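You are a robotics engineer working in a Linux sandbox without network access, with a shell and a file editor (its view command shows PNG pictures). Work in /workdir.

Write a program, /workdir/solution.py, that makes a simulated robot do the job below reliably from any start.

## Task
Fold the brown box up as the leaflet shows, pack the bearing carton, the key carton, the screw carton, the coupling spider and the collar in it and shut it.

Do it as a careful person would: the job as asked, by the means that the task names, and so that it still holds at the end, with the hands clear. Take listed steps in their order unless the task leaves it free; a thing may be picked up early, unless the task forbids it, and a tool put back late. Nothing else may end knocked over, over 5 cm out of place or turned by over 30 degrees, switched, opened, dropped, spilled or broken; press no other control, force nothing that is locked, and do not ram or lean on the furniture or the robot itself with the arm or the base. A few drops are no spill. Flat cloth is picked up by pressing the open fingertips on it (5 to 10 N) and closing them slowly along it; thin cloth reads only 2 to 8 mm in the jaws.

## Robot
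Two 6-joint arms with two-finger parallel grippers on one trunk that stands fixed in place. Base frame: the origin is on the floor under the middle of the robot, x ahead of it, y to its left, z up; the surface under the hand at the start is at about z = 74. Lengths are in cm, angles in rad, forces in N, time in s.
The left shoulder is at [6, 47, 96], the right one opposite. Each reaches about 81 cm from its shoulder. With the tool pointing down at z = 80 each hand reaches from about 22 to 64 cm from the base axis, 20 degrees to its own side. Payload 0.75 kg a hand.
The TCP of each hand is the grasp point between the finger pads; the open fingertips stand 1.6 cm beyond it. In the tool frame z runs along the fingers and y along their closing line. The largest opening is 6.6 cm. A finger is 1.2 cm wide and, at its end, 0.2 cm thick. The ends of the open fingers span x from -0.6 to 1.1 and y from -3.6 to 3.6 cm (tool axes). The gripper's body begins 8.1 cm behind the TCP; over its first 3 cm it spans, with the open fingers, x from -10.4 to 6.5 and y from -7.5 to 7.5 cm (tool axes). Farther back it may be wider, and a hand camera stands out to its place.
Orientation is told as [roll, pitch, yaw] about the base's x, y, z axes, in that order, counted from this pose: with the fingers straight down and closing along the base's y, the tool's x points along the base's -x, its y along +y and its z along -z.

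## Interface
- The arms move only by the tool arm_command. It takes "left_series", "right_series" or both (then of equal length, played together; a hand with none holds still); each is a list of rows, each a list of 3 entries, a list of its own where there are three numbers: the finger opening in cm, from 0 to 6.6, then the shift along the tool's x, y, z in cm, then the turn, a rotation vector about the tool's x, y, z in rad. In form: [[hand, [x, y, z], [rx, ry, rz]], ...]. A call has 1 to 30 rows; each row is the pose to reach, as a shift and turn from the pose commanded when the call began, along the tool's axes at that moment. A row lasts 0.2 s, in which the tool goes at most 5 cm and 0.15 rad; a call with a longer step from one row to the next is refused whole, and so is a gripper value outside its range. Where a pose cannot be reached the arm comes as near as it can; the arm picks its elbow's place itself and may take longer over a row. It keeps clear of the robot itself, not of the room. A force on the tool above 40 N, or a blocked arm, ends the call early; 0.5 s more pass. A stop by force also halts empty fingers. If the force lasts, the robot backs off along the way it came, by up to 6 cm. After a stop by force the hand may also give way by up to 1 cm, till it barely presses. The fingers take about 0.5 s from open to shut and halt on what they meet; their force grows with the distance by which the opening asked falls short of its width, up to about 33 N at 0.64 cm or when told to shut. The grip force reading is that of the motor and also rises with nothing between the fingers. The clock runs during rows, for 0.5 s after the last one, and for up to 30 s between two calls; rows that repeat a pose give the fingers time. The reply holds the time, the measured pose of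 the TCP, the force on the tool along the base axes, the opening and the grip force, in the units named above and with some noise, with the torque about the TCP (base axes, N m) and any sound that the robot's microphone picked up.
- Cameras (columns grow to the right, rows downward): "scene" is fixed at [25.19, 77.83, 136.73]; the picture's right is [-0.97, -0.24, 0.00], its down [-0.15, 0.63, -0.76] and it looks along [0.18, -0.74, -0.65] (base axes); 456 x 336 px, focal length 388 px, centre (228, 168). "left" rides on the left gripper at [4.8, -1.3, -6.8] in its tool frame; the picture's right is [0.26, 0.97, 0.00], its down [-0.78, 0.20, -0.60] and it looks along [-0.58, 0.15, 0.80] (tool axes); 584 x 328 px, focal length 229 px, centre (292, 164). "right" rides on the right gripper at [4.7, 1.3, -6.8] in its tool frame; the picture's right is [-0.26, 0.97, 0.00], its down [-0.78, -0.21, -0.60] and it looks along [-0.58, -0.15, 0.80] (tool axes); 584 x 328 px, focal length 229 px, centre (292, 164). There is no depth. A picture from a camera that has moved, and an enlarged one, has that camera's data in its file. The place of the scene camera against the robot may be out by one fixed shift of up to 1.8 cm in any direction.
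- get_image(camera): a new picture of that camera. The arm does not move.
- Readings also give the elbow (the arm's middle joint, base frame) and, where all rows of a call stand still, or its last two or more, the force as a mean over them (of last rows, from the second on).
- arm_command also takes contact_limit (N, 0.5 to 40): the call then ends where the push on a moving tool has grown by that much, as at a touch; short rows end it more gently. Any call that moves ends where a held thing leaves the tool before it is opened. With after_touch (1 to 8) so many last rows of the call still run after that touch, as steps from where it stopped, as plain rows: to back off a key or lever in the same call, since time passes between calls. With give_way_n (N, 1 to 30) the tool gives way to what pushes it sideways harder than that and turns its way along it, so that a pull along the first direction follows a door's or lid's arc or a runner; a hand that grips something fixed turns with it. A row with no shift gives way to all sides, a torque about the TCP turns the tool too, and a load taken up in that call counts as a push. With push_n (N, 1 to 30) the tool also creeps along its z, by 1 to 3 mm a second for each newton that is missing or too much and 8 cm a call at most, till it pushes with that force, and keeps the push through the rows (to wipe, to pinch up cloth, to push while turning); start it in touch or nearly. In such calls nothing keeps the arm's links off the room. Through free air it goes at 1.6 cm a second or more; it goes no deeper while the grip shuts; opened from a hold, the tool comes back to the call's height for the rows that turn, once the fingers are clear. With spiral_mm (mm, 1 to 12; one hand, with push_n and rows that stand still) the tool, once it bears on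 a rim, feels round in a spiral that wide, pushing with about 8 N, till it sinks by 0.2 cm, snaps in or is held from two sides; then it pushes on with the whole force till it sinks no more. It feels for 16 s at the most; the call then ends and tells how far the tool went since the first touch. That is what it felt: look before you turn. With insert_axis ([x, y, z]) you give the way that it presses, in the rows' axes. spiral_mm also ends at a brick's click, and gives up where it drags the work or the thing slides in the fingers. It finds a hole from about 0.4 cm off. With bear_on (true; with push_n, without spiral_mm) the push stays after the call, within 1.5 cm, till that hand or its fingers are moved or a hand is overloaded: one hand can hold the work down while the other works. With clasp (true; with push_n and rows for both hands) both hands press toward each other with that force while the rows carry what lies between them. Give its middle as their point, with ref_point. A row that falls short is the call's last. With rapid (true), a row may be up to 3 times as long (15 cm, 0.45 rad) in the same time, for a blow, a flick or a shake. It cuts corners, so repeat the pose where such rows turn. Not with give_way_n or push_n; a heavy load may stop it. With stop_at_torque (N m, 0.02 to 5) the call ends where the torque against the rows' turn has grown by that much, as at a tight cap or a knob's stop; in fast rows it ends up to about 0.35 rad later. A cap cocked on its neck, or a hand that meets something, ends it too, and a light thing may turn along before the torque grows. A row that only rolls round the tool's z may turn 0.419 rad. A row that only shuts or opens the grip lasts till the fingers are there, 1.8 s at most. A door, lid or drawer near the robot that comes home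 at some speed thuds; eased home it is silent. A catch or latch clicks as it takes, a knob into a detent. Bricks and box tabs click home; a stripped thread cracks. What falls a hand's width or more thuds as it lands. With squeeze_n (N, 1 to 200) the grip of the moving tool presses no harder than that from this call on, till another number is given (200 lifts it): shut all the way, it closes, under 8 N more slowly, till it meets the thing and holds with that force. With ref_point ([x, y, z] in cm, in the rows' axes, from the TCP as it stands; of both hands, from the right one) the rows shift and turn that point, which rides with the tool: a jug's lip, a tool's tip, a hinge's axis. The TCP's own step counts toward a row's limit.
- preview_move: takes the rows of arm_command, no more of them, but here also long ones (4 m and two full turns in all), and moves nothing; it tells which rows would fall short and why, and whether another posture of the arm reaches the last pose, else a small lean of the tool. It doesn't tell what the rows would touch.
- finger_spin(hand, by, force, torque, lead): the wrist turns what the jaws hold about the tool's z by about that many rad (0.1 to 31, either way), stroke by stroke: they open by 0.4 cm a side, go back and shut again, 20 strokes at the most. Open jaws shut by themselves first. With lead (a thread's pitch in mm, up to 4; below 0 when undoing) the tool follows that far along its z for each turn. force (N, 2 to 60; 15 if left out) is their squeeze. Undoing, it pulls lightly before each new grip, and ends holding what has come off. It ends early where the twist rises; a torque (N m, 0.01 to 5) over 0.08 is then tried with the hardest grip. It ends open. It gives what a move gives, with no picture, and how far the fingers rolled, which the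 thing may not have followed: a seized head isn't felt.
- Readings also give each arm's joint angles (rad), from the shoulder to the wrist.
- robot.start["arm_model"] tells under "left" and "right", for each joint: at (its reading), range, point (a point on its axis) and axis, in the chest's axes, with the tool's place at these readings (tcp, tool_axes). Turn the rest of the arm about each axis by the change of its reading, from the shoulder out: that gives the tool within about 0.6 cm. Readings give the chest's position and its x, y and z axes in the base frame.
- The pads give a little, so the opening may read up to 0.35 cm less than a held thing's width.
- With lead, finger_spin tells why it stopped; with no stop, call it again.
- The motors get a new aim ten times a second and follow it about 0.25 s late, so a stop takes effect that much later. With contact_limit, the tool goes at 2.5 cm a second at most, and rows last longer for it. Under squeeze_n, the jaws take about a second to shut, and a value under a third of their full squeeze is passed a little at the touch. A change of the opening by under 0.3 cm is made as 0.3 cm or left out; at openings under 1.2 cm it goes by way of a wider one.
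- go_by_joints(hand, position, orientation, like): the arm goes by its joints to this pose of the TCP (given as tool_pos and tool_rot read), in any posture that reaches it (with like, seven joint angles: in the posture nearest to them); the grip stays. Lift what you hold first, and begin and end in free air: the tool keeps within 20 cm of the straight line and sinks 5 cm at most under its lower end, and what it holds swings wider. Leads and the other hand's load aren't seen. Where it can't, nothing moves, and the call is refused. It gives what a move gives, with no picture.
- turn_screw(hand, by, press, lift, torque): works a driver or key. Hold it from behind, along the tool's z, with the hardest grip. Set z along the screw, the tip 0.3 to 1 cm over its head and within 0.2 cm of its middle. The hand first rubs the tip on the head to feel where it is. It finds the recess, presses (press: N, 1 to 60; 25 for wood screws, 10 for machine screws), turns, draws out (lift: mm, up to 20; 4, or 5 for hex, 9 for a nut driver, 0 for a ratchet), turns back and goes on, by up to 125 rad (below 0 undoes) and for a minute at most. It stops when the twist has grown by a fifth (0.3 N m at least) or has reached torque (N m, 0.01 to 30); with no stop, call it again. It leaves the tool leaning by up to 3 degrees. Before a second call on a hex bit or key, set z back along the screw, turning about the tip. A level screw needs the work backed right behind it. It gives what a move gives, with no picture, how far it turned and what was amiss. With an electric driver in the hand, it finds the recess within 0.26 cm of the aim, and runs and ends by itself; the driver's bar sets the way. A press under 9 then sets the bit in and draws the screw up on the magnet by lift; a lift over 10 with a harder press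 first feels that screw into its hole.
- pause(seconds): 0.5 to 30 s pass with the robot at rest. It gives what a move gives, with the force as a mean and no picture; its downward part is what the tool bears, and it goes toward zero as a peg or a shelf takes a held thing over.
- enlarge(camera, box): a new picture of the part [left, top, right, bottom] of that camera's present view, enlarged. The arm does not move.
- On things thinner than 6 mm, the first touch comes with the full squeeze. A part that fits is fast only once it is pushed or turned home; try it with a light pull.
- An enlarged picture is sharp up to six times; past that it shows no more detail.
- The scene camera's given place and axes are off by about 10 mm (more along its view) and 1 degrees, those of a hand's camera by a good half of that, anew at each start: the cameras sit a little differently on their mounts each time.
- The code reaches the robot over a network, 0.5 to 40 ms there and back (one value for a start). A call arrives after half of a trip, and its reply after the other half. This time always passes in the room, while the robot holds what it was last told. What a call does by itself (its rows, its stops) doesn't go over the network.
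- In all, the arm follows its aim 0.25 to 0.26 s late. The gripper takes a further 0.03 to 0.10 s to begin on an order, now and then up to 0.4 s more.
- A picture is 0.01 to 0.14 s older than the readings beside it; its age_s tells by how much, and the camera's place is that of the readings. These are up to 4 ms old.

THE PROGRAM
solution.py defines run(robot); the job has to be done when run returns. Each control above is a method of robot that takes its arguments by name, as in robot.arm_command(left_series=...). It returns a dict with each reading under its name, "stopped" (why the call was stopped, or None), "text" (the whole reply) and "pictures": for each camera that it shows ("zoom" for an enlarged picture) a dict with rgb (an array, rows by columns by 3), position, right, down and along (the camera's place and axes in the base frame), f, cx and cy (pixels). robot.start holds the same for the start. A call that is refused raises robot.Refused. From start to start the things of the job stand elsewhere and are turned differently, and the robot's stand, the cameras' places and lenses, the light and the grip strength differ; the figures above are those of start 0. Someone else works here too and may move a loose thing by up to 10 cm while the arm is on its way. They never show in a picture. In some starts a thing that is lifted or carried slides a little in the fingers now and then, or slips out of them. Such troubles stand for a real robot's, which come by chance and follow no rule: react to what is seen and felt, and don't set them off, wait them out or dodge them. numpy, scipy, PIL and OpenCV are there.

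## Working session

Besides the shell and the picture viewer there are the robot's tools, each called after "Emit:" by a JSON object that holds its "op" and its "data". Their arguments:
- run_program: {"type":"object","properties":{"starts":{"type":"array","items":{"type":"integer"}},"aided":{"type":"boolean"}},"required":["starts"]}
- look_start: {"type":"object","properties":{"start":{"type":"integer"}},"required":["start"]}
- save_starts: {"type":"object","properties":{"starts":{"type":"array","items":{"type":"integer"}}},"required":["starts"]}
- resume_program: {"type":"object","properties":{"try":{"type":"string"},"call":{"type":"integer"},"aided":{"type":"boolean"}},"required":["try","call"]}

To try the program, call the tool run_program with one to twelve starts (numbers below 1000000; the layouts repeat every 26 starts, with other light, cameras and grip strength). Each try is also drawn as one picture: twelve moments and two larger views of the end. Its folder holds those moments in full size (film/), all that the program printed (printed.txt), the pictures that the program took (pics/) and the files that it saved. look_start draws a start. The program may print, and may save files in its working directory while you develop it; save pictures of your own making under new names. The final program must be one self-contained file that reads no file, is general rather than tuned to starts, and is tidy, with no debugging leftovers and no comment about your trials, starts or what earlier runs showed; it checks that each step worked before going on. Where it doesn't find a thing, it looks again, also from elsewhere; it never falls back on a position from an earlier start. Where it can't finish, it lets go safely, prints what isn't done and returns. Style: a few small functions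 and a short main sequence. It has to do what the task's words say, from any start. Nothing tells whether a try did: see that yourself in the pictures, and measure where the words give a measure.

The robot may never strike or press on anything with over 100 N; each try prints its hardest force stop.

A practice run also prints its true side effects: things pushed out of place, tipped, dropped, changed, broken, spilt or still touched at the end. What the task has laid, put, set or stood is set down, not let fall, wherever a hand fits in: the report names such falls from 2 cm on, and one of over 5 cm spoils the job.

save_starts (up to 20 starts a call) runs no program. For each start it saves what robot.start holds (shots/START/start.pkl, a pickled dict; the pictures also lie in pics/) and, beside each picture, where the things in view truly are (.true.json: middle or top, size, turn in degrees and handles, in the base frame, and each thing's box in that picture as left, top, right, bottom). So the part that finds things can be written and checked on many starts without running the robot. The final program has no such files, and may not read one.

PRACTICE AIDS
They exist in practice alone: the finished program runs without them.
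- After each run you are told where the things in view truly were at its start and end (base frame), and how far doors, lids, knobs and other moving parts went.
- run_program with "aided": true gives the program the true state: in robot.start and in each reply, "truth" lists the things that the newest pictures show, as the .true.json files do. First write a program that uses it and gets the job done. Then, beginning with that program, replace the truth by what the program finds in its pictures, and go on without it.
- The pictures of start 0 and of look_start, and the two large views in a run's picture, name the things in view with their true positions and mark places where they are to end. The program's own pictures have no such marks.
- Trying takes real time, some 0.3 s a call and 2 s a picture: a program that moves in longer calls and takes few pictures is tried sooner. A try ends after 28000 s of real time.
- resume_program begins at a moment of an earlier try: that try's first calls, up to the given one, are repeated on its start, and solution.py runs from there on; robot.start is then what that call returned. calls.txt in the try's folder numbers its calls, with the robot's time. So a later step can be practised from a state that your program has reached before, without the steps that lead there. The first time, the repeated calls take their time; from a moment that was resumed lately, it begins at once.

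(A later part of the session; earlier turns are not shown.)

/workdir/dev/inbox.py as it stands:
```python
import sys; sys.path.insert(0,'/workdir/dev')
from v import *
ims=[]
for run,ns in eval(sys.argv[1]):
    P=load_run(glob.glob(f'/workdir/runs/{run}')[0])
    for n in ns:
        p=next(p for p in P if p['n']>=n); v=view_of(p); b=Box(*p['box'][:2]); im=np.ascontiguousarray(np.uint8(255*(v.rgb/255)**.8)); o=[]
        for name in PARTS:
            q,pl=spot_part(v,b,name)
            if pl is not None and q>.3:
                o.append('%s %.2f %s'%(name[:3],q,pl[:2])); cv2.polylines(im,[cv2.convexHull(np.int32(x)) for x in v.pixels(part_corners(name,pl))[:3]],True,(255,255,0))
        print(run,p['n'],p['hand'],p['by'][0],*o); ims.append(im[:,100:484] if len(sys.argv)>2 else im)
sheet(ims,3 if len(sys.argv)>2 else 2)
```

Emit:
{"op": "run_program", "data": {"starts": [7,8,9,10,11,12,14,15,16], "aided": true}}

```text
start 7: the program ran to its end; ended at 2228 s after 1076 calls; force stops 0; side effects: none; picture: runs/080_start7/film.png
truly, at the start (base frame, cm): brown box middle [34.0, 5.6, 74.1], turned 11.0 degrees; bearing carton middle [52.5, 30.3, 74.9], turned 167.0 degrees; brown box inside top [33.9, 5.8, 74.3], turned 11.0 degrees; key carton middle [58.9, 6.5, 74.9], turned -159.0 degrees; screw carton middle [57.6, 16.7, 75.0], turned -55.0 degrees; coupling spider middle [48.4, -14.2, 74.8], turned -100.0 degrees; collar middle [56.9, -8.4, 74.8], turned 179.0 degrees; brown box inner wall middle [37.0, -10.6, 74.1], turned to 0.0 degrees (shut 90.0, open 0.0); brown box wall top middle [36.5, -8.0, 74.1], turned to -0.0 degrees (shut 90.0, open 0.0); brown box front wall middle [36.0, -5.3, 74.1], turned to -0.0 degrees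 (shut 90.0, open 0.0); brown box left front ear middle [25.7, -7.4, 74.1], turned to -0.0 degrees (shut 90.0, open 0.0); brown box lid middle [30.0, 26.9, 74.1], turned to 0.0 degrees (shut 90.0, open 0.0); brown box right front ear middle [46.4, -3.5, 74.1], turned to -0.0 degrees (shut 90.0, open 0.0); brown box back wall middle [32.0, 16.5, 74.1], turned to -0.0 degrees (shut 90.0, open 0.0); brown box right lid wing middle [39.4, 28.9, 74.1], turned to 0.0 degrees (shut 90.0, open 0.0); brown box right back ear middle [42.3, 18.4, 74.1], turned to 0.0 degrees (shut 90.0, open 0.0)
truly, at the end (base frame, cm): brown box wall top middle [34.1, -13.3, 78.9], turned to 90.6 degrees (shut 90.0, open 0.0); brown box front wall middle [34.1, -13.6, 76.6], turned to 89.4 degrees (shut 90.0, open 0.0); brown box inner wall middle [34.1, -12.9, 76.6], turned to 88.5 degrees (shut 90.0, open 0.0); brown box lid flap middle [34.0, -12.4, 76.7], turned to 86.2 degrees (shut 90.0, open 0.0); brown box lid middle [33.7, -4.2, 78.8], turned to 93.5 degrees (shut 90.0, open 0.0); brown box left lid wing middle [26.0, -4.8, 76.9], turned to 88.9 degrees (shut 90.0, open 0.0); brown box left side middle [25.5, -5.3, 76.6], turned to 89.4 degrees (shut 90.0, open 0.0); brown box right side middle [41.9, -4.6, 76.6], turned to 89.9 degrees (shut 90.0, open 0.0); brown box back wall middle [33.3, 3.8, 76.6], turned to 87.4 degrees (shut 90.0, open 0.0); yellow hex key middle [30.5, 51.5, 80.0], turned -90.0 degrees; key block middle [30.5, 51.5, 76.1], turned -90.0 degrees; small drill bush middle [39.8, 51.0, 75.7], turned -90.0 degrees; small drill bush middle [44.9, 51.0, 75.7], turned -90.0 degrees; large drill bush middle [50.0, 51.0, 75.7], turned -90.0 degrees; rest button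 middle [42.4, 56.0, 75.5], turned -90.0 degrees; bush block middle [47.5, 53.5, 74.6], turned -90.0 degrees
truly, parts that move: brown box inner wall turns from 90 (shut) to 0 (open) degrees: 0 at the start, 0 to 108.8 on the way, 88.5 at the end; brown box wall top turns from 90 (shut) to 0 (open) degrees: -0 at the start, -0 to 97.4 on the way, 90.6 at the end; brown box front wall turns from 90 (shut) to 0 (open) degrees: -0 at the start, -0.2 to 90.5 on the way, 89.4 at the end; brown box left front ear turns from 90 (shut) to 0 (open) degrees: -0 at the start, -60.9 to 153.2 on the way, 89.6 at the end; brown box lid turns from 90 (shut) to 0 (open) degrees: 0 at the start, -1.6 to 93.5 on the way, 93.5 at the end; brown box right front ear turns from 90 (shut) to 0 (open) degrees: -0 at the start, -74.8 to 152.3 on the way, 89.6 at the end; brown box back wall turns from 90 (shut) to 0 (open) degrees: -0 at the start, -1.8 to 90.5 on the way, 87.4 at the end; brown box right lid wing turns from 90 (shut) to 0 (open) degrees: 0 at the start, 0 to 158.8 on the way, 91.1 at the end

start 8: the program ran to its end; ended at 1813 s after 928 calls; force stops 0; side effects: none; picture: runs/080_start8/film.png
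truly, at the start (base frame, cm): brown box middle [35.0, -2.5, 74.1], turned 22.0 degrees; bearing carton middle [56.6, 22.7, 74.9], turned -29.0 degrees; brown box inside top [35.0, -2.3, 74.3], turned 22.0 degrees; key carton middle [58.0, 11.2, 74.9], turned -32.0 degrees; screw carton middle [55.3, -2.2, 75.0], turned -89.0 degrees; coupling spider middle [53.0, -18.2, 74.8], turned 172.0 degrees; collar middle [57.2, -11.9, 74.8], turned -72.0 degrees; brown box back wall middle [30.9, 7.7, 74.1], turned to -0.0 degrees (shut 90.0, open 0.0); brown box right back ear middle [40.6, 11.7, 74.1], turned to 0.0 degrees (shut 90.0, open 0.0); brown box lid middle [26.9, 17.5, 74.1], turned to -0.0 degrees (shut 90.0, open 0.0); brown box right lid wing middle [35.6, 21.4, 74.1], turned to 0.0 degrees (shut 90.0, open 0.0); brown box left back ear middle [21.1, 3.7, 74.1], turned to 0.0 degrees (shut 90.0, open 0.0); brown box left lid wing middle [17.9, 14.2, 74.1], turned to 0.0 degrees (shut 90.0, open 0.0); brown box right side middle [44.8, 1.5, 74.1], turned to 0.0 degrees (shut 90.0, open 0.0); brown box lid flap middle [23.0, 26.8, 74.1], turned to 0.0 degrees (shut 90.0, open 0.0); brown box left side middle [25.3, -6.5, 74.1], turned to 0.0 degrees (shut 90.0, open 0.0)
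truly, at the end (base frame, cm): brown box wall top middle [33.9, -14.1, 79.0], turned to 88.9 degrees (shut 90.0, open 0.0); brown box front wall middle [33.9, -14.4, 76.6], turned to 89.4 degrees (shut 90.0, open 0.0); yellow hex key middle [30.5, 41.5, 80.0], turned -90.0 degrees; brown box inner wall middle [33.9, -13.7, 76.6], turned to 90.2 degrees (shut 90.0, open 0.0); brown box lid flap middle [33.9, -13.3, 76.3], turned to 84.9 degrees (shut 90.0, open 0.0); brown box lid middle [33.7, -5.0, 78.6], turned to 94.8 degrees (shut 90.0, open 0.0); brown box left side middle [25.6, -6.0, 76.6], turned to 89.8 degrees (shut 90.0, open 0.0); brown box left lid wing middle [26.0, -5.5, 76.7], turned to 89.8 degrees (shut 90.0, open 0.0); brown box back wall middle [33.5, 3.0, 76.6], turned to 87.5 degrees (shut 90.0, open 0.0); key block middle [30.5, 41.5, 76.1], turned -90.0 degrees; brown box right side middle [41.9, -5.5, 76.6], turned to 89.7 degrees (shut 90.0, open 0.0); small drill bush middle [39.8, 41.0, 75.7], turned -90.0 degrees; small drill bush middle [44.9, 41.0, 75.7], turned -90.0 degrees; rest button middle [42.4, 46.0, 75.5], turned -90.0 degrees; large drill bush middle [50.0, 41.0, 75.7], turned -90.0 degrees; bush block middle [47.5, 43.5, 74.6], turned -90.0 degrees
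truly, parts that move: brown box back wall turns from 90 (shut) to 0 (open) degrees: -0 at the start, -2.3 to 90.5 on the way, 87.5 at the end; brown box right back ear turns from 90 (shut) to 0 (open) degrees: 0 at the start, -74.7 to 150.8 on the way, 89.4 at the end; brown box lid turns from 90 (shut) to 0 (open) degrees: -0 at the start, -1.6 to 94.9 on the way, 94.8 at the end; brown box right lid wing turns from 90 (shut) to 0 (open) degrees: 0 at the start, 0 to 158.3 on the way, 91.6 at the end; brown box left back ear turns from 90 (shut) to 0 (open) degrees: 0 at the start, -67.5 to 153.6 on the way, 89.4 at the end; brown box left lid wing turns from 90 (shut) to 0 (open) degrees: 0 at the start, 0 to 159 on the way, 89.8 at the end; brown box right side turns from 90 (shut) to 0 (open) degrees: 0 at the start, 0 to 159.7 on the way, 89.7 at the end; brown box lid flap turns from 90 (shut) to 0 (open) degrees: 0 at the start, 0 to 118.5 on the way, 84.9 at the end

start 9: the program ran to its end; ended at 1714 s after 856 calls; force stops 0; side effects: none; picture: runs/080_start9/film.png
truly, at the start (base frame, cm): brown box middle [35.6, 10.2, 74.1], turned 10.0 degrees; bearing carton middle [61.1, 35.1, 74.9], turned 5.0 degrees; brown box inside top [35.5, 10.4, 74.3], turned 10.0 degrees; key carton middle [54.4, 23.8, 74.9], turned -145.0 degrees; screw carton middle [57.8, 11.0, 75.0], turned -22.0 degrees; coupling spider middle [59.3, 3.7, 74.8], turned -33.0 degrees; collar middle [52.7, -10.3, 74.8], turned 61.0 degrees; brown box right lid wing middle [41.0, 33.5, 74.1], turned to 0.0 degrees (shut 90.0, open 0.0); brown box right back ear middle [44.0, 22.9, 74.1], turned to 0.0 degrees (shut 90.0, open 0.0); brown box lid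 middle [31.7, 31.5, 74.1], turned to 0.0 degrees (shut 90.0, open 0.0); brown box left front ear middle [27.2, -2.8, 74.1], turned to -0.0 degrees (shut 90.0, open 0.0); brown box lid flap middle [29.9, 41.4, 74.1], turned to 0.0 degrees (shut 90.0, open 0.0); brown box back wall middle [33.6, 21.1, 74.1], turned to -0.0 degrees (shut 90.0, open 0.0); brown box inner wall middle [38.6, -6.0, 74.1], turned to 0.0 degrees (shut 90.0, open 0.0); brown box wall top middle [38.1, -3.4, 74.1], turned to -0.0 degrees (shut 90.0, open 0.0); brown box front wall middle [37.6, -0.7, 74.1], turned to -0.0 degrees (shut 90.0, open 0.0)
truly, at the end (base frame, cm): brown box wall top middle [33.7, -14.6, 79.0], turned to 88.9 degrees (shut 90.0, open 0.0); brown box front wall middle [33.7, -15.0, 76.6], turned to 89.4 degrees (shut 90.0, open 0.0); brown box inner wall middle [33.6, -14.3, 76.6], turned to 90.3 degrees (shut 90.0, open 0.0); brown box lid flap middle [33.6, -13.8, 76.3], turned to 84.9 degrees (shut 90.0, open 0.0); brown box lid middle [33.6, -5.6, 78.6], turned to 94.8 degrees (shut 90.0, open 0.0); brown box left side middle [25.4, -6.4, 76.6], turned to 89.8 degrees (shut 90.0, open 0.0); brown box left lid wing middle [25.8, -5.9, 76.7], turned to 88.5 degrees (shut 90.0, open 0.0); brown box back wall middle [33.5, 2.5, 76.6], turned to 87.5 degrees (shut 90.0, open 0.0); brown box right side middle [41.7, -6.2, 76.6], turned to 90.1 degrees (shut 90.0, open 0.0); yellow hex key middle [30.5, 56.5, 80.0], turned -90.0 degrees; key block middle [30.5, 56.5, 76.1], turned -90.0 degrees; small drill bush middle [39.8, 56.0, 75.7], turned -90.0 degrees; small drill bush middle [44.9, 56.0, 75.7], turned -90.0 degrees; large drill bush middle [50.0, 56.0, 75.7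], turned -90.0 degrees
truly, parts that move: brown box right lid wing turns from 90 (shut) to 0 (open) degrees: 0 at the start, 0 to 161.8 on the way, 95 at the end; brown box right back ear turns from 90 (shut) to 0 (open) degrees: 0 at the start, -74.9 to 151.9 on the way, 89.4 at the end; brown box lid turns from 90 (shut) to 0 (open) degrees: 0 at the start, -1.6 to 94.8 on the way, 94.8 at the end; brown box left front ear turns from 90 (shut) to 0 (open) degrees: -0 at the start, -59.9 to 154.3 on the way, 89.6 at the end; brown box lid flap turns from 90 (shut) to 0 (open) degrees: 0 at the start, 0 to 117.9 on the way, 84.9 at the end; brown box back wall turns from 90 (shut) to 0 (open) degrees: -0 at the start, -2.9 to 90.5 on the way, 87.5 at the end; brown box inner wall turns from 90 (shut) to 0 (open) degrees: 0 at the start, 0 to 110.6 on the way, 90.3 at the end; brown box wall top turns from 90 (shut) to 0 (open) degrees: -0 at the start, -0 to 97.8 on the way, 88.9 at the end

start 10: the program ran to its end; ended at 2142 s after 1045 calls; force stops 0; side effects: none; picture: runs/080_start10/film.png
truly, at the start (base frame, cm): brown box middle [32.4, -3.9, 74.1], turned 12.0 degrees; bearing carton middle [56.3, 13.9, 74.9], turned -100.0 degrees; brown box inside top [32.3, -3.7, 74.3], turned 12.0 degrees; key carton middle [49.9, 28.4, 74.9], turned -102.0 degrees; screw carton middle [58.9, -2.0, 75.0], turned -64.0 degrees; coupling spider middle [50.5, -0.7, 74.8], turned -103.0 degrees; collar middle [57.9, -24.9, 74.8], turned 108.0 degrees; brown box inner wall middle [35.8, -20.1, 74.1], turned to 0.0 degrees (shut 90.0, open 0.0); brown box lid middle [27.9, 17.2, 74.1], turned to -0.0 degrees (shut 90.0, open 0.0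); brown box wall top middle [35.2, -17.4, 74.1], turned to -0.0 degrees (shut 90.0, open 0.0); brown box front wall middle [34.7, -14.7, 74.1], turned to -0.0 degrees (shut 90.0, open 0.0); brown box right lid wing middle [37.1, 19.5, 74.1], turned to 0.0 degrees (shut 90.0, open 0.0); brown box back wall middle [30.1, 6.9, 74.1], turned to -0.0 degrees (shut 90.0, open 0.0); brown box right back ear middle [40.4, 9.1, 74.1], turned to 0.0 degrees (shut 90.0, open 0.0); brown box right front ear middle [45.0, -12.7, 74.1], turned to -0.0 degrees (shut 90.0, open 0.0); brown box left lid wing middle [18.4, 15.6, 74.1], turned to 0.0 degrees (shut 90.0, open 0.0)
truly, at the end (base frame, cm): brown box wall top middle [34.0, -13.8, 78.9], turned to 91.4 degrees (shut 90.0, open 0.0); brown box front wall middle [34.0, -14.1, 76.6], turned to 89.4 degrees (shut 90.0, open 0.0); brown box inner wall middle [34.0, -13.4, 76.6], turned to 87.7 degrees (shut 90.0, open 0.0); brown box lid flap middle [34.0, -13.0, 76.7], turned to 86.2 degrees (shut 90.0, open 0.0); yellow hex key middle [30.5, 41.5, 80.0], turned -90.0 degrees; brown box lid middle [33.8, -4.7, 78.8], turned to 93.4 degrees (shut 90.0, open 0.0); brown box left lid wing middle [26.1, -5.2, 77.0], turned to 89.6 degrees (shut 90.0, open 0.0); brown box left side middle [25.6, -5.7, 76.6], turned to 89.4 degrees (shut 90.0, open 0.0); key block middle [30.5, 41.5, 76.1], turned -90.0 degrees; brown box back wall middle [33.5, 3.3, 76.6], turned to 87.4 degrees (shut 90.0, open 0.0); brown box right lid wing middle [41.3, -4.8, 77.0], turned to 95.7 degrees (shut 90.0, open 0.0); brown box right side middle [41.9, -5.2, 76.6], turned to 90.3 degrees (shut 90.0, open 0.0); small drill bush middle [39.8, 41.0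, 75.7], turned -90.0 degrees; small drill bush middle [44.9, 41.0, 75.7], turned -90.0 degrees; rest button middle [42.4, 46.0, 75.5], turned -90.0 degrees; large drill bush middle [50.0, 41.0, 75.7], turned -90.0 degrees
truly, parts that move: brown box inner wall turns from 90 (shut) to 0 (open) degrees: 0 at the start, 0 to 110.1 on the way, 87.7 at the end; brown box lid turns from 90 (shut) to 0 (open) degrees: -0 at the start, -1.7 to 93.4 on the way, 93.4 at the end; brown box wall top turns from 90 (shut) to 0 (open) degrees: -0 at the start, -0 to 96.5 on the way, 91.4 at the end; brown box front wall turns from 90 (shut) to 0 (open) degrees: -0 at the start, -0.2 to 90.6 on the way, 89.4 at the end; brown box right lid wing turns from 90 (shut) to 0 (open) degrees: 0 at the start, 0 to 162.3 on the way, 95.7 at the end; brown box back wall turns from 90 (shut) to 0 (open) degrees: -0 at the start, -1.6 to 90.5 on the way, 87.4 at the end; brown box right back ear turns from 90 (shut) to 0 (open) degrees: 0 at the start, -75.5 to 152.3 on the way, 89.4 at the end; brown box right front ear turns from 90 (shut) to 0 (open) degrees: -0 at the start, -75.5 to 153.1 on the way, 89.6 at the end

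start 11: the program ran to its end; ended at 2167 s after 1087 calls; force stops 0; side effects: none; picture: runs/080_start11/film.png
truly, at the start (base frame, cm): brown box middle [34.2, 8.4, 74.1], turned -11.0 degrees; bearing carton middle [55.8, 25.7, 74.9], turned -49.0 degrees; brown box inside top [34.2, 8.6, 74.3], turned -11.0 degrees; key carton middle [57.3, 17.9, 74.9], turned 13.0 degrees; screw carton middle [67.1, -12.5, 75.0], turned 1.0 degrees; coupling spider middle [56.3, 9.4, 74.8], turned -125.0 degrees; collar middle [54.6, -6.4, 74.8], turned 125.0 degrees; brown box back wall middle [36.2, 19.3, 74.1], turned to -0.0 degrees (shut 90.0, open 0.0); brown box inner wall middle [31.1, -7.8, 74.1], turned to 0.0 degrees (shut 90.0, open 0.0); brown box lid middle [38.1, 29.7, 74.1], turned to 0.0 degrees (shut 90.0, open 0.0); brown box wall top middle [31.6, -5.2, 74.1], turned to -0.0 degrees (shut 90.0, open 0.0); brown box left back ear middle [25.8, 21.2, 74.1], turned to 0.0 degrees (shut 90.0, open 0.0); brown box right back ear middle [46.5, 17.3, 74.1], turned to 0.0 degrees (shut 90.0, open 0.0); brown box front wall middle [32.1, -2.5, 74.1], turned to -0.0 degrees (shut 90.0, open 0.0); brown box right front ear middle [42.5, -4.6, 74.1], turned to -0.0 degrees (shut 90.0, open 0.0); brown box left lid wing middle [28.8, 31.7, 74.1], turned to 0.0 degrees (shut 90.0, open 0.0)
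truly, at the end (base frame, cm): brown box wall top middle [34.3, -14.3, 78.9], turned to 90.9 degrees (shut 90.0, open 0.0); brown box front wall middle [34.3, -14.6, 76.6], turned to 89.4 degrees (shut 90.0, open 0.0); brown box inner wall middle [34.3, -13.9, 76.6], turned to 88.3 degrees (shut 90.0, open 0.0); brown box lid flap middle [34.3, -13.4, 76.7], turned to 86.2 degrees (shut 90.0, open 0.0); brown box lid middle [34.1, -5.2, 78.8], turned to 93.5 degrees (shut 90.0, open 0.0); brown box left lid wing middle [26.3, -5.7, 77.0], turned to 88.7 degrees (shut 90.0, open 0.0); brown box left side middle [25.9, -6.1, 76.6], turned to 89.7 degrees (shut 90.0, open 0.0); brown box back wall middle [33.9, 2.8, 76.6], turned to 87.4 degrees (shut 90.0, open 0.0); brown box right side middle [42.2, -5.7, 76.6], turned to 91.0 degrees (shut 90.0, open 0.0); yellow hex key middle [30.5, 51.5, 80.0], turned -90.0 degrees; key block middle [30.5, 51.5, 76.1], turned -90.0 degrees; small drill bush middle [39.8, 51.0, 75.7], turned -90.0 degrees; small drill bush middle [44.9, 51.0, 75.7], turned -90.0 degrees; large drill bush middle [50.0, 51.0, 75.7], turned -90.0 degrees; bush block middle [47.5, 53.5, 74.6], turned -90.0 degrees; large drill bush middle [55.1, 51.0, 75.7], turned -90.0 degrees
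truly, parts that move: brown box back wall turns from 90 (shut) to 0 (open) degrees: -0 at the start, -1.9 to 90.5 on the way, 87.4 at the end; brown box inner wall turns from 90 (shut) to 0 (open) degrees: 0 at the start, -0.2 to 108.1 on the way, 88.3 at the end; brown box lid turns from 90 (shut) to 0 (open) degrees: 0 at the start, -1.4 to 93.5 on the way, 93.5 at the end; brown box wall top turns from 90 (shut) to 0 (open) degrees: -0 at the start, -0 to 96.8 on the way, 90.9 at the end; brown box left back ear turns from 90 (shut) to 0 (open) degrees: 0 at the start, -48.9 to 154.1 on the way, 89.4 at the end; brown box right back ear turns from 90 (shut) to 0 (open) degrees: 0 at the start, -75.7 to 152.6 on the way, 89.5 at the end; brown box front wall turns from 90 (shut) to 0 (open) degrees: -0 at the start, -0.2 to 90.6 on the way, 89.4 at the end; brown box right front ear turns from 90 (shut) to 0 (open) degrees: -0 at the start, -75.8 to 152.9 on the way, 89.6 at the end

start 12: the program ran to its end; ended at 1645 s after 820 calls; force stops 0; side effects: none; picture: runs/080_start12/film.png
truly, at the start (base frame, cm): brown box middle [32.3, 9.3, 74.1], turned -16.0 degrees; bearing carton middle [59.5, 40.6, 74.9], turned 173.0 degrees; brown box inside top [32.4, 9.5, 74.3], turned -16.0 degrees; key carton middle [54.3, 28.4, 74.9], turned 112.0 degrees; screw carton middle [63.6, 10.9, 75.0], turned 99.0 degrees; coupling spider middle [46.4, -10.2, 74.8], turned 166.0 degrees; collar middle [57.7, 2.3, 74.8], turned -129.0 degrees; brown box right front ear middle [39.3, -4.5, 74.1], turned to -0.0 degrees (shut 90.0, open 0.0); brown box wall top middle [28.4, -4.0, 74.1], turned to -0.0 degrees (shut 90.0, open 0.0); brown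 box front wall middle [29.2, -1.3, 74.1], turned to -0.0 degrees (shut 90.0, open 0.0); brown box inner wall middle [27.6, -6.5, 74.1], turned to 0.0 degrees (shut 90.0, open 0.0); brown box lid middle [38.4, 30.1, 74.1], turned to 0.0 degrees (shut 90.0, open 0.0); brown box right side middle [42.4, 6.3, 74.1], turned to 0.0 degrees (shut 90.0, open 0.0); brown box left lid wing middle [29.3, 33.1, 74.1], turned to 0.0 degrees (shut 90.0, open 0.0); brown box right lid wing middle [47.7, 27.7, 74.1], turned to 0.0 degrees (shut 90.0, open 0.0); brown box back wall middle [35.4, 19.9, 74.1], turned to -0.0 degrees (shut 90.0, open 0.0)
truly, at the end (base frame, cm): brown box wall top middle [34.4, -14.9, 79.0], turned to 90.4 degrees (shut 90.0, open 0.0); brown box front wall middle [34.4, -15.3, 76.6], turned to 89.4 degrees (shut 90.0, open 0.0); brown box lid flap middle [34.4, -14.1, 76.9], turned to 86.8 degrees (shut 90.0, open 0.0); brown box inner wall middle [34.4, -14.5, 76.6], turned to 88.7 degrees (shut 90.0, open 0.0); brown box lid middle [34.3, -5.9, 78.9], turned to 92.9 degrees (shut 90.0, open 0.0); brown box left lid wing middle [26.6, -6.3, 77.1], turned to 89.4 degrees (shut 90.0, open 0.0); brown box left side middle [26.1, -6.7, 76.6], turned to 89.7 degrees (shut 90.0, open 0.0); brown box back wall middle [34.2, 2.2, 76.6], turned to 87.4 degrees (shut 90.0, open 0.0); brown box right side middle [42.4, -6.5, 76.6], turned to 90.4 degrees (shut 90.0, open 0.0); key block middle [30.5, 56.5, 76.1], turned -90.0 degrees; small drill bush middle [39.8, 56.0, 75.7], turned -90.0 degrees; small drill bush middle [44.9, 56.0, 75.7], turned -90.0 degrees; large drill bush middle [50.0, 56.0, 75.7], turned -90.0 degrees
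truly, parts that move: brown box right front ear turns from 90 (shut) to 0 (open) degrees: -0 at the start, -75 to 152.8 on the way, 89.6 at the end; brown box wall top turns from 90 (shut) to 0 (open) degrees: -0 at the start, -0.9 to 97.1 on the way, 90.4 at the end; brown box front wall turns from 90 (shut) to 0 (open) degrees: -0 at the start, -0.4 to 90.6 on the way, 89.4 at the end; brown box inner wall turns from 90 (shut) to 0 (open) degrees: 0 at the start, 0 to 110.6 on the way, 88.7 at the end; brown box lid turns from 90 (shut) to 0 (open) degrees: 0 at the start, -1.6 to 92.9 on the way, 92.9 at the end; brown box right side turns from 90 (shut) to 0 (open) degrees: 0 at the start, 0 to 159.7 on the way, 90.4 at the end; brown box left lid wing turns from 90 (shut) to 0 (open) degrees: 0 at the start, 0 to 156.6 on the way, 89.4 at the end; brown box right lid wing turns from 90 (shut) to 0 (open) degrees: 0 at the start, 0 to 160.5 on the way, 93.9 at the end

start 14: the program ran to its end; ended at 3012 s after 1466 calls; force stops 0; side effects: spares box right dust is still touched; picture: runs/080_start14/film.png
truly, at the start (base frame, cm): brown box middle [33.2, -3.2, 74.1], turned -14.0 degrees; bearing carton middle [58.2, 24.8, 74.9], turned 64.0 degrees; brown box inside top [33.2, -3.1, 74.3], turned -14.0 degrees; key carton middle [61.8, 8.1, 74.9], turned 4.0 degrees; screw carton middle [60.5, -19.7, 75.0], turned 40.0 degrees; coupling spider middle [54.6, 10.6, 74.8], turned 68.0 degrees; collar middle [50.8, -26.1, 74.8], turned -125.0 degrees; brown box lid middle [38.5, 17.8, 74.1], turned to 0.0 degrees (shut 90.0, open 0.0); yellow hex key middle [30.5, 41.5, 80.0], turned -90.0 degrees; brown box left lid wing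 middle [29.3, 20.4, 74.1], turned to 0.0 degrees (shut 90.0, open 0.0); brown box lid flap middle [40.9, 27.5, 74.1], turned to 0.0 degrees (shut 90.0, open 0.0); brown box front wall middle [30.5, -14.0, 74.1], turned to -0.0 degrees (shut 90.0, open 0.0); brown box wall top middle [29.8, -16.6, 74.1], turned to -0.0 degrees (shut 90.0, open 0.0); brown box inner wall middle [29.2, -19.2, 74.1], turned to 0.0 degrees (shut 90.0, open 0.0); brown box right lid wing middle [47.8, 15.7, 74.1], turned to 0.0 degrees (shut 90.0, open 0.0); brown box back wall middle [35.9, 7.5, 74.1], turned to -0.0 degrees (shut 90.0, open 0.0)
truly, at the end (base frame, cm): brown box middle [33.0, -10.7, 75.0], turned 135.0 degrees; bearing carton middle [29.7, -16.1, 76.3], turned 136.0 degrees; brown box inside top [32.8, -10.8, 75.2], turned 135.0 degrees; key carton middle [38.4, -13.6, 77.7], turned 47.0 degrees; screw carton middle [25.5, -12.0, 75.8], turned 51.0 degrees; coupling spider middle [40.6, -10.7, 76.5], turned 71.0 degrees; collar middle [27.3, -7.7, 75.4], turned -28.0 degrees; brown box left back ear middle [30.6, -20.5, 78.1], turned to 81.8 degrees (shut 90.0, open 0.0); brown box left side middle [38.6, -16.2, 78.2], turned to 89.2 degrees (shut 90.0, open 0.0); brown box back wall middle [25.2, -18.5, 74.9], turned to -5.9 degrees (shut 90.0, open 0.0); brown box left lid wing middle [22.8, -31.6, 76.4], turned to 92.1 degrees (shut 90.0, open 0.0); brown box right back ear middle [22.3, -13.1, 77.0], turned to 70.8 degrees (shut 90.0, open 0.0); brown box lid middle [17.9, -26.0, 73.9], turned to -0.2 degrees (shut 90.0, open 0.0); large drill bush middle [55.1, 41.0, 75.7], turned -90.0 degrees; brown box wall top middle [38.5, -4.4, 79.7], turned to 89.8 degrees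 (shut 90.0, open 0.0); brown box right side middle [27.0, -4.7, 76.6], turned to 89.2 degrees (shut 90.0, open 0.0)
truly, parts that move: brown box lid turns from 90 (shut) to 0 (open) degrees: 0 at the start, -0.3 to 3.2 on the way, -0.2 at the end; brown box left lid wing turns from 90 (shut) to 0 (open) degrees: 0 at the start, 0 to 155.3 on the way, 92.1 at the end; brown box lid flap turns from 90 (shut) to 0 (open) degrees: 0 at the start, 0 to 109.4 on the way, 63.3 at the end; brown box front wall turns from 90 (shut) to 0 (open) degrees: -0 at the start, -0.2 to 90.6 on the way, 89.4 at the end; brown box wall top turns from 90 (shut) to 0 (open) degrees: -0 at the start, -0.1 to 96.6 on the way, 89.8 at the end; brown box inner wall turns from 90 (shut) to 0 (open) degrees: 0 at the start, 0 to 110.2 on the way, 89.3 at the end; brown box right lid wing turns from 90 (shut) to 0 (open) degrees: 0 at the start, 0 to 159.9 on the way, 94.8 at the end; brown box back wall turns from 90 (shut) to 0 (open) degrees: -0 at the start, -5.9 to 8.4 on the way, -5.9 at the end

start 15: the program ran to its end; ended at 1685 s after 858 calls; force stops 0; side effects: none; picture: runs/080_start15/film.png
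truly, at the start (base frame, cm): brown box middle [36.3, 6.8, 74.1], turned -7.0 degrees; bearing carton middle [59.1, 23.7, 74.9], turned -30.0 degrees; brown box inside top [36.3, 6.9, 74.3], turned -7.0 degrees; key carton middle [59.8, 14.4, 74.9], turned 170.0 degrees; screw carton middle [54.7, 8.1, 75.0], turned -165.0 degrees; coupling spider middle [58.1, 1.0, 74.8], turned -35.0 degrees; collar middle [58.6, -11.3, 74.8], turned -172.0 degrees; brown box wall top middle [34.5, -6.9, 74.1], turned to -0.0 degrees (shut 90.0, open 0.0); brown box inner wall middle [34.2, -9.6, 74.1], turned to 0.0 degrees (shut 90.0, open 0.0); brown box front wall middle [34.9, -4.2, 74.1], turned to -0.0 degrees (shut 90.0, open 0.0); brown box left front ear middle [24.4, -3.0, 74.1], turned to -0.0 degrees (shut 90.0, open 0.0); brown box right front ear middle [45.3, -5.7, 74.1], turned to -0.0 degrees (shut 90.0, open 0.0); brown box left back ear middle [27.2, 19.1, 74.1], turned to 0.0 degrees (shut 90.0, open 0.0); brown box back wall middle [37.7, 17.8, 74.1], turned to -0.0 degrees (shut 90.0, open 0.0); brown box left side middle [25.8, 8.1, 74.1], turned to 0.0 degrees (shut 90.0, open 0.0); brown box right side middle [46.8, 5.4, 74.1], turned to 0.0 degrees (shut 90.0, open 0.0)
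truly, at the end (base frame, cm): brown box wall top middle [33.7, -14.2, 79.0], turned to 90.1 degrees (shut 90.0, open 0.0); brown box front wall middle [33.7, -14.6, 76.6], turned to 89.4 degrees (shut 90.0, open 0.0); brown box lid flap middle [33.7, -13.4, 76.9], turned to 86.6 degrees (shut 90.0, open 0.0); brown box inner wall middle [33.7, -13.8, 76.6], turned to 89.0 degrees (shut 90.0, open 0.0); brown box lid middle [33.4, -5.2, 78.9], turned to 93.0 degrees (shut 90.0, open 0.0); brown box left lid wing middle [25.7, -5.7, 77.0], turned to 89.0 degrees (shut 90.0, open 0.0); brown box left side middle [25.3, -6.1, 76.6], turned to 89.8 degrees (shut 90.0, open 0.0); brown box back wall middle [33.2, 2.9, 76.6], turned to 87.4 degrees (shut 90.0, open 0.0); brown box right side middle [41.6, -5.6, 76.6], turned to 90.6 degrees (shut 90.0, open 0.0); yellow hex key middle [30.5, 51.5, 80.0], turned -90.0 degrees; key block middle [30.5, 51.5, 76.1], turned -90.0 degrees; small drill bush middle [39.8, 51.0, 75.7], turned -90.0 degrees; small drill bush middle [44.9, 51.0, 75.7], turned -90.0 degrees; large drill bush middle [50.0, 51.0, 75.7], turned -90.0 degrees; rest button middle [42.4, 56.0, 75.5], turned -90.0 degrees; bush block middle [47.5, 53.5, 74.6], turned -90.0 degrees
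truly, parts that move: brown box wall top turns from 90 (shut) to 0 (open) degrees: -0 at the start, -0 to 97.4 on the way, 90.1 at the end; brown box inner wall turns from 90 (shut) to 0 (open) degrees: 0 at the start, 0 to 109.5 on the way, 89 at the end; brown box front wall turns from 90 (shut) to 0 (open) degrees: -0 at the start, -0.2 to 90.6 on the way, 89.4 at the end; brown box left front ear turns from 90 (shut) to 0 (open) degrees: -0 at the start, -64.4 to 154.4 on the way, 89.6 at the end; brown box right front ear turns from 90 (shut) to 0 (open) degrees: -0 at the start, -74.3 to 152.6 on the way, 89.6 at the end; brown box left back ear turns from 90 (shut) to 0 (open) degrees: 0 at the start, -64.3 to 153.8 on the way, 89.4 at the end; brown box back wall turns from 90 (shut) to 0 (open) degrees: -0 at the start, -1.8 to 90.5 on the way, 87.4 at the end; brown box left side turns from 90 (shut) to 0 (open) degrees: 0 at the start, 0 to 156.4 on the way, 89.8 at the end

start 16: the program ran to its end; ended at 1831 s after 883 calls; force stops 0; side effects: none; picture: runs/080_start16/film.png
truly, at the start (base frame, cm): brown box middle [39.5, -15.6, 74.1], turned -17.0 degrees; bearing carton middle [60.0, 20.9, 74.9], turned -31.0 degrees; brown box inside top [39.5, -15.5, 74.3], turned -17.0 degrees; key carton middle [58.4, 12.5, 74.9], turned 159.0 degrees; screw carton middle [61.1, 3.8, 75.0], turned 85.0 degrees; coupling spider middle [60.0, -14.1, 74.8], turned -42.0 degrees; collar middle [54.7, -24.7, 74.8], turned 40.0 degrees; brown box left lid wing middle [36.8, 8.2, 74.1], turned to 0.0 degrees (shut 90.0, open 0.0); brown box front wall middle [36.2, -26.2, 74.1], turned to -0.0 degrees (shut 90.0, open 0.0);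 brown box wall top middle [35.4, -28.8, 74.1], turned to 0.0 degrees (shut 90.0, open 0.0); brown box left front ear middle [26.1, -23.3, 74.1], turned to -0.0 degrees (shut 90.0, open 0.0); brown box inner wall middle [34.6, -31.4, 74.1], turned to 0.0 degrees (shut 90.0, open 0.0); brown box left back ear middle [32.6, -2.0, 74.1], turned to 0.0 degrees (shut 90.0, open 0.0); brown box left side middle [29.4, -12.5, 74.1], turned to 0.0 degrees (shut 90.0, open 0.0); brown box lid middle [45.8, 5.1, 74.1], turned to 0.0 degrees (shut 90.0, open 0.0); brown box right front ear middle [46.3, -29.5, 74.1], turned to 0.0 degrees (shut 90.0, open 0.0)
truly, at the end (base frame, cm): brown box wall top middle [33.8, -14.3, 79.0], turned to 90.2 degrees (shut 90.0, open 0.0); brown box front wall middle [33.8, -14.6, 76.6], turned to 89.4 degrees (shut 90.0, open 0.0); brown box inner wall middle [33.8, -13.9, 76.6], turned to 88.9 degrees (shut 90.0, open 0.0); brown box lid flap middle [33.8, -13.5, 76.7], turned to 86.2 degrees (shut 90.0, open 0.0); yellow hex key middle [30.5, 41.5, 80.0], turned -90.0 degrees; brown box lid middle [33.6, -5.2, 78.8], turned to 93.5 degrees (shut 90.0, open 0.0); brown box left lid wing middle [25.9, -5.7, 76.9], turned to 88.8 degrees (shut 90.0, open 0.0); brown box left side middle [25.5, -6.1, 76.6], turned to 89.4 degrees (shut 90.0, open 0.0); brown box back wall middle [33.5, 2.8, 76.6], turned to 87.4 degrees (shut 90.0, open 0.0); key block middle [30.5, 41.5, 76.1], turned -90.0 degrees; brown box right side middle [41.8, -5.8, 76.6], turned to 89.6 degrees (shut 90.0, open 0.0); small drill bush middle [39.8, 41.0, 75.7], turned -90.0 degrees; small drill bush middle [44.9, 41.0, 75.7], turned -90.0 degrees; rest button middle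 [42.4, 46.0, 75.5], turned -90.0 degrees; large drill bush middle [50.0, 41.0, 75.7], turned -90.0 degrees; bush block middle [47.5, 43.5, 74.6], turned -90.0 degrees
truly, parts that move: brown box left lid wing turns from 90 (shut) to 0 (open) degrees: 0 at the start, 0 to 150.7 on the way, 88.8 at the end; brown box front wall turns from 90 (shut) to 0 (open) degrees: -0 at the start, -0.2 to 90.6 on the way, 89.4 at the end; brown box wall top turns from 90 (shut) to 0 (open) degrees: 0 at the start, -0.3 to 97.9 on the way, 90.2 at the end; brown box left front ear turns from 90 (shut) to 0 (open) degrees: -0 at the start, -61.6 to 153 on the way, 89.6 at the end; brown box inner wall turns from 90 (shut) to 0 (open) degrees: 0 at the start, 0 to 104.2 on the way, 88.9 at the end; brown box left back ear turns from 90 (shut) to 0 (open) degrees: 0 at the start, -61.6 to 154.1 on the way, 89.4 at the end; brown box left side turns from 90 (shut) to 0 (open) degrees: 0 at the start, 0 to 155.5 on the way, 89.4 at the end; brown box lid turns from 90 (shut) to 0 (open) degrees: 0 at the start, -1.7 to 93.5 on the way, 93.5 at the end
```

```bash
cd /workdir; ./sum 080 8
```

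```text
== runs/080_start10 81 221 362 412 588 985 1045 
ns 19/17,ns 90/89,fs 14/15,fs 95/95,iw 16/16,fbe 84/88,ffe 98/88,nbe 84/89,nfe 92/89,fw 91/89 iw 90/87,fwg 14/17,fwg 97/97,nwg 18/17,nwg 93/92,flap 20/17,flap 62/61,bw 19/22 lid 2/-2,bw 88/87 lid 89/93,
706 PARTS bea err -0.1 0.6 0.0 tilt0
pack the parts: the key carton is not in the fingers
   at 713 ["pick_up:raise Failed(f'the {name} is not in the fingers')"]
752 PARTS bea err -0.2 0.6 0.1 tilt0
802 PARTS bea err -0.2 0.6 0.2 tilt0
844 PARTS bea err -0.2 0.6 0.3 tilt0
894 PARTS bea err -0.1 0.6 0.0 tilt0
936 PARTS bea err -0.2 0.6 0.2 tilt0
 col 0.1 -0.1;  bea -0.0 0.1;  key -0.1 0.1; slide scr 59.5 -2.0;  scr 0.1 -0.3; slide cou 53.4 -2.0;  cou 0.4 -0.1; 
== runs/080_start11 82 277 436 484 676 1027 1087 
ns 20/18,ns 90/90,fs 3/4,fs 17/20,fs 95/95,iw 16/17,fbe 82/88,ffe 96/88,nbe 79/89,nfe 92/89,fw 93/89 iw 90/88,fwg 9/14,fwg 23/26,fwg 97/96,nwg 21/17,nwg 94/93,flap 16/17,flap 64/63,bw 21/22 lid 1/-1,bw 88/87 lid 89/94,
738 PARTS scr err -0.7 0.1 0.2 tilt0
787 PARTS bea err 0.0 0.6 0.0 tilt0
887 PARTS bea err -0.0 0.6 0.2 tilt0
935 PARTS bea err -0.1 0.6 0.0 tilt0
977 PARTS bea err 0.0 0.7 0.0 tilt0
1027 PARTS bea err 0.1 0.7 0.0 tilt0
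 bea 0.1 0.5;  key 0.4 0.2;  cou 0.1 0.2;  col -0.2 -0.1; slide scr 66.4 -12.8;  scr -0.2 -0.0; 
== runs/080_start12 82 241 382 430 590 761 820 
ns 18/17,ns 93/92,fs 15/16,fs 95/94,iw 10/12,fbe 84/88,ffe 96/88,nbe 82/89,nfe 90/89,fw 93/89 iw 90/88,fwg 11/14,fwg 97/96,nwg 17/17,nwg 93/93,flap 19/15,flap 63/62,bw 20/22 lid 2/-2,bw 88/87 lid 89/93,
 bea 0.0 0.2;  cou -0.1 -0.2;  key 0.1 0.2; slide scr 63.1 10.9;  scr 0.0 0.1; slide col 57.2 2.7;  col 0.2 0.2; 
== runs/080_start14 82 258 418 466 694 
ns 17/16,ns 91/91,fs 3/4,fs 18/19,fs 95/94,iw 16/16,fbe 84/88,ffe 95/88,nbe 80/89,nfe 93/89,fw 92/89 iw 90/88,fwg 4/7,fwg 21/22,fwg 96/95,nwg 17/17,nwg 93/92,flap 16/17,flap 64/64,
886 PARTS bea err -0.2 0.7 -0.3 tilt0 key err 0.4 -2.5 0.0 tilt180 cou MISSING 32.2 1.5 75.1 col MISSING 34.2 -2.1 75.1
pack the parts: the key carton is not where it was
   at 891 ["pick_up:raise Failed(f'the {name} is not where it was')"]
934 PARTS bea err -0.1 0.6 -0.2 tilt0 key err 0.4 -2.5 0.9 tilt180 cou MISSING 32.2 1.5 75.1 col MISSING 34.2 -2.1 75.1
pack the parts: the key carton is not where it was
   at 938 ["pick_up:raise Failed(f'the {name} is not where it was')"]
981 PARTS key err 0.4 -2.5 0.1 tilt180 cou MISSING 32.2 1.5 75.1 col MISSING 34.2 -2.1 75.1
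pack the parts: the key carton is not where it was
 bea -0.0 0.2;  col 0.2 -0.3;  scr -0.1 -0.3;  cou -0.1 0.3;  key 7.5 2.4;  col -0.5 -0.2;  scr 0.1 -0.4;  key -6.1 0.3;  bea -2.6 0.8;  bea 0.1 0.0;  key 5.9 2.0; 
== runs/080_start15 82 241 382 432 626 799 858 
ns 20/17,ns 93/92,fs 16/15,fs 95/94,iw 16/17,fbe 82/88,ffe 94/88,nbe 79/89,nfe 91/89,fw 89/89 iw 90/89,fwg 13/17,fwg 96/95,nwg 18/17,nwg 93/92,flap 20/17,flap 64/63,bw 22/23 lid 0/-1,bw 88/87 lid 89/93,
 bea 0.2 0.3;  key 0.3 0.3;  col 0.7 -0.1; slide scr 55.9 8.0;  scr 0.3 0.1; slide cou 58.6 1.3;  cou 0.4 0.2; 
== runs/080_start16 81 221 345 393 551 823 883 
ns 20/17,ns 93/92,fs 15/16,fs 95/95,iw 16/16,fbe 84/89,ffe 102/89,nbe 88/89,nfe 90/88,fw 94/89 iw 90/89,fwg 13/17,fwg 98/97,nwg 18/17,nwg 90/90,flap 19/17,flap 66/65,bw 17/22 lid 4/-2,bw 89/87 lid 93/94,
823 PARTS bea err -0.2 0.6 0.2 tilt0
 col -0.1 0.0;  key -0.4 0.5;  bea 0.1 -0.2;  cou -0.3 -0.1; slide scr 60.9 4.6;  scr -0.2 0.3; 
== runs/080_start7 82 222 363 411 587 1016 1076 
ns 16/15,ns 93/92,fs 16/17,fs 95/94,iw 16/16,fbe 82/88,ffe 96/88,nbe 80/89,nfe 90/88,fw 92/89 iw 90/88,fwg 11/17,fwg 95/94,nwg 17/17,nwg 94/93,flap 16/17,flap 63/62,bw 19/21 lid 2/-2,bw 89/87 lid 93/94,
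631 PARTS bea err 0.6 -0.5 -0.1 tilt0 key err 0.3 -0.7 0.2 tilt0
679 PARTS key err 0.3 -0.7 -0.5 tilt0
728 PARTS bea err 0.0 0.6 0.1 tilt0 key err 0.3 -0.6 -0.5 tilt0
pack the parts: stopped in row 8 (left hand): the held thing left the tool; the commanded pose is now the measured one
   at 736 ['put_in:carry(rig, box, arm, pose)', 'carry:rig.play({arm: arm.straight([shifted(step, (z - step.tip[2])']
776 PARTS bea err 0.0 0.6 0.2 tilt0 key err 0.4 -0.7 0.1 tilt0
825 PARTS bea err 0.1 0.7 -0.3 tilt0 key err 0.3 -0.6 -0.4 tilt0
875 PARTS bea err 0.1 0.6 -0.1 tilt0 key err 0.3 -0.6 0.1 tilt0
 bea -0.1 0.1;  cou 0.0 -0.2;  scr 0.1 0.2;  col 0.0 -0.1; slide key 59.3 5.1;  key 0.0 0.4;  cou 0.0 -0.1; 
== runs/080_start8 82 258 433 483 729 869 928 
ns 18/17,ns 93/93,fs 4/4,fs 21/20,fs 95/94,iw 0/0,iw 16/16,fbe 85/87,ffe 97/88,nbe 81/89,nfe 90/89,fw 92/89 iw 90/90,fwg 4/4,fwg 18/20,fwg 95/94,nwg 15/17,nwg 95/95,flap 19/17,flap 63/62,bw 21/22 lid 0/-2,bw 89/88 lid 92/95,
753 PARTS bea err 0.6 -0.5 0.0 tilt0
775 PARTS key err 0.3 -0.7 -0.1 tilt0
796 PARTS key err 0.4 -0.6 0.0 tilt0
817 PARTS key err 0.2 -0.6 0.1 tilt0
 bea 0.1 0.2;  cou -0.1 -0.2;  col -0.1 -0.2;  key -0.3 0.1; slide scr 56.5 -3.0;  scr -0.2 0.0; 
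== runs/080_start9 82 223 365 454 646 797 856 
ns 17/17,ns 92/92,fs 16/17,fs 95/95,iw 16/16,fbe 83/88,ffe 95/89,nbe 81/89,nfe 97/89,fw 94/90 iw 88/106,fw 92/89 iw 90/90,fwg 7/9,fwg 25/24,fwg 97/96,nwg 16/17,nwg 93/92,flap 20/17,flap 66/62,bw 19/21 lid 2/-2,bw 90/88 lid 93/95,
506 LOOK 0.89 @ 33.9 -7.8 0.5 err -0.20 0.19 0.51
672 PARTS bea err -0.6 0.1 0.1 tilt0
 bea -0.1 0.8;  col -0.1 -0.2;  key -0.5 0.1;  scr -0.4 0.1; slide cou 59.0 4.2;  cou 0.2 0.2; 
```

```bash
cd /workdir; ./oo 080_start14 . 190 | awk '$1>790 || /^pack|FAIL/' | grep -v -E "LOOK 0.9|glance|^   at|^==" | cut -c1-170 | head -50; grep -E "pick_up|carry|put_in" runs/080_start14/full.txt | awk '$1>825 && $1<850' | cut -c1-170
```

```text
clicks 2
797 PICK scr w 3.95
802 PUT scr r off -0.1 -0.3 yaw 92.0
811 PARTS
811 FETCH cou l 55.1 11.3 74.0 19.0 pitch 8 -> 8 cost 0
818 PICK cou w 3.74
824 PUT cou l off -0.1 0.3 yaw -89.0
832 PARTS
832 FETCH key l 60.9 16.1 74.0 5.0 pitch 16 -> 16 cost 0
839 PICK key w 3.53
845 PUT key l off 7.5 2.4 yaw -92.0
850 LOOK 1.00 @ 36.5 -1.9 -47.9 err -0.46 0.50 0.70
886 PARTS bea err -0.2 0.7 -0.3 tilt0 key err 0.4 -2.5 0.0 tilt180 cou MISSING 32.2 1.5 75.1 col MISSING 34.2 -2.1 75.1
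886 FETCH key l 32.1 -1.2 74.3 42.0 pitch 0 -> 0 cost 0
pack the parts: the key carton is not where it was
934 PARTS bea err -0.1 0.6 -0.2 tilt0 key err 0.4 -2.5 0.9 tilt180 cou MISSING 32.2 1.5 75.1 col MISSING 34.2 -2.1 75.1
934 FETCH key l 32.1 -1.3 74.3 51.0 pitch 0 -> 0 cost 0
pack the parts: the key carton is not where it was
981 PARTS key err 0.4 -2.5 0.1 tilt180 cou MISSING 32.2 1.5 75.1 col MISSING 34.2 -2.1 75.1
981 FETCH key l 32.2 -1.3 74.3 43.0 pitch 0 -> 0 cost 0
pack the parts: the key carton is not where it was
1029 PARTS key err 0.4 -2.6 0.1 tilt180 cou MISSING 32.2 1.5 75.1
1029 FETCH col r 33.6 -1.4 74.3 12.0 pitch -0 -> 0 cost 0
1036 PICK col w 3.85
1042 PUT col r off -0.5 -0.2 yaw 151.0
1082 PARTS key err 0.2 -1.1 0.3 tilt180 cou MISSING 28.8 -1.6 75.1
1082 FETCH scr r 39.4 1.7 74.3 42.0 pitch 0 -> 0 cost 0
1089 PICK scr w 3.95
pack the parts: stopped in row 6 (right hand): the held thing left the tool; the commanded pose is now the measured one
1133 PARTS key err 0.2 -1.1 0.3 tilt180 cou MISSING 28.9 -1.5 75.1
1133 FETCH scr r 39.2 1.3 74.3 41.0 pitch 0 -> 0 cost 0
1140 PICK scr w 3.95
1146 PUT scr r off 0.1 -0.4 yaw -139.0
1186 PARTS key err 0.2 -1.0 0.3 tilt180 cou MISSING 29.1 -1.3 75.1
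1186 FETCH key l 30.2 -0.8 74.3 39.0 pitch -0 -> 0 cost 0
1194 PICK key w 4.13
1199 PUT key l off -6.1 0.3 yaw -138.0
1239 PARTS key err 0.5 2.7 -0.8 tilt180 cou MISSING 33.2 -5.6 75.1
1239 FETCH bea r 41.3 1.5 74.3 40.0 pitch 4 -> 7 cost 6
1246 PICK bea w 5.42
1251 PUT bea r off -2.6 0.8 yaw 40.0
1291 PARTS key err 0.7 2.6 -0.5 tilt180 cou MISSING 34.2 -8.4 75.1
1291 FETCH bea r 42.1 -1.2 74.3 41.0 pitch -0 -> 0 cost 0
pack the parts: the bearing carton is not in the fingers
1341 PARTS key err -0.8 0.5 0.2 tilt180 cou MISSING 33.6 -10.0 75.1
1341 FETCH bea r 39.4 -3.9 74.3 40.0 pitch -4 -> -4 cost 0
1348 PICK bea w 5.14
1353 PUT bea r off 0.1 0.0 yaw -46.0
1393 PARTS key err 0.1 1.5 -7.4 tilt156
1393 FETCH key r 35.4 -5.8 74.3 145.0 pitch -16 -> -16 cost 0
833 pick_up r e[-0.1 -0.1 0.3] F[5 1 1] w6.61 g0 
837 pick_up l e[-0.2 -0.0 -0.3] F[-9 6 2] w5.35 g0 
838 pick_up l e[-0.2 -0.1 -0.3] F[-10 7 1] w5.35 g0 
839 pick_up l e[-0.1 -0.0 -0.3] F[-10 6 2] w3.53 g15 
840 carry l e[13.4 10.3 -1.1] F[2 -1 -4] w3.53 g16 
841 carry l e[-0.1 0.2 -0.8] F[7 -11 -2] w3.53 g16 @28.0 -7.9 -6.8
843 put_in l e[0.2 -0.8 2.3] F[-1 2 18] w3.60 g18 
844 put_in l e[1.0 -1.3 4.2] F[-6 12 25] w3.60 g18 @28.5 -8.5 -7.2 tilt7
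845 put_in l e[1.3 -1.5 3.9] F[0 3 21] w4.13 g1 tilt15
```

```bash
cd /workdir; python dev/inbox.py "[('080_start14',(838,853,891)),('080_start10',(710,952)),('080_start7',(744,))]" crop; grep -E "pick_up|carry|put_in" runs/080_start7/full.txt | awk '$1>730 && $1<740' | cut -c1-250;  grep -E "pick_up|carry|put_in" runs/080_start10/full.txt | awk '$1>706 && $1<715' | cut -c1-250; grep FETCH runs/080_start10/out.txt | grep key; grep FETCH runs/080_start7/out.txt
```

```text
080_start14 849 left look bea 0.52 [37.93  3.12] key 0.92 [32.01 -1.05] scr 0.80 [39.65  0.87]
080_start14 854 left find_parts
080_start14 891 left pick_up key 0.66 [31.21  0.73] col 0.86 [33.69 -1.77]
080_start10 710 left pick_up key 1.00 [49.66 28.4 ]
080_start10 952 left look bea 0.77 [30.6  -1.82] scr 0.87 [37.01 -1.96] cou 0.90 [29.63 -7.38]
080_start7 744 right look bea 0.91 [30.38 -1.15] cou 0.88 [28.96 -7.67]
733 pick_up l e[-0.1 0.2 0.1] F[-5 4 2] w5.76 g0 
734 pick_up l e[-0.1 0.1 -0.3] F[-10 6 3] w5.76 g0 
735 pick_up l e[0.0 0.0 -0.3] F[-1 1 2] w3.95 g16 
736 carry l e[15.9 11.2 -4.1] F[0 -1 0] w0.00 g9  stopped in row 8 (left hand): the held thing left the tool; the commanded pose is now the measured one
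707 pick_up r e[-0.0 0.1 0.4] F[5 0 1] w6.59 g0 
711 pick_up l e[0.0 -0.1 0.0] F[1 -0 1] w5.34 g0 
712 pick_up l e[-0.1 -0.1 0.0] F[0 -1 1] w5.34 g0 
713 pick_up l e[-0.1 0.1 -0.3] F[2 -1 1] w0.00 g26 
706 FETCH key l 49.7 28.4 74.0 81.0 pitch 12 -> 12 cost 0
752 FETCH key l 47.2 21.7 74.0 79.0 pitch 12 -> 12 cost 0
631 FETCH bea l 53.2 29.1 74.0 76.0 pitch 0 -> 0 cost 0
679 FETCH cou r 52.0 -22.9 74.0 3.0 pitch 0 -> 0 cost 0
728 FETCH scr l 58.2 15.5 74.0 125.0 pitch 8 -> 8 cost 0
776 FETCH scr l 55.5 12.6 74.0 121.0 pitch 4 -> 4 cost 0
825 FETCH col r 56.8 -9.4 74.0 -3.0 pitch 12 -> 12 cost 0
917 FETCH key l 49.2 16.5 74.0 20.0 pitch 12 -> 12 cost 0
967 FETCH cou r 28.1 -8.1 74.3 3.0 pitch -8 -> -8 cost 0
```

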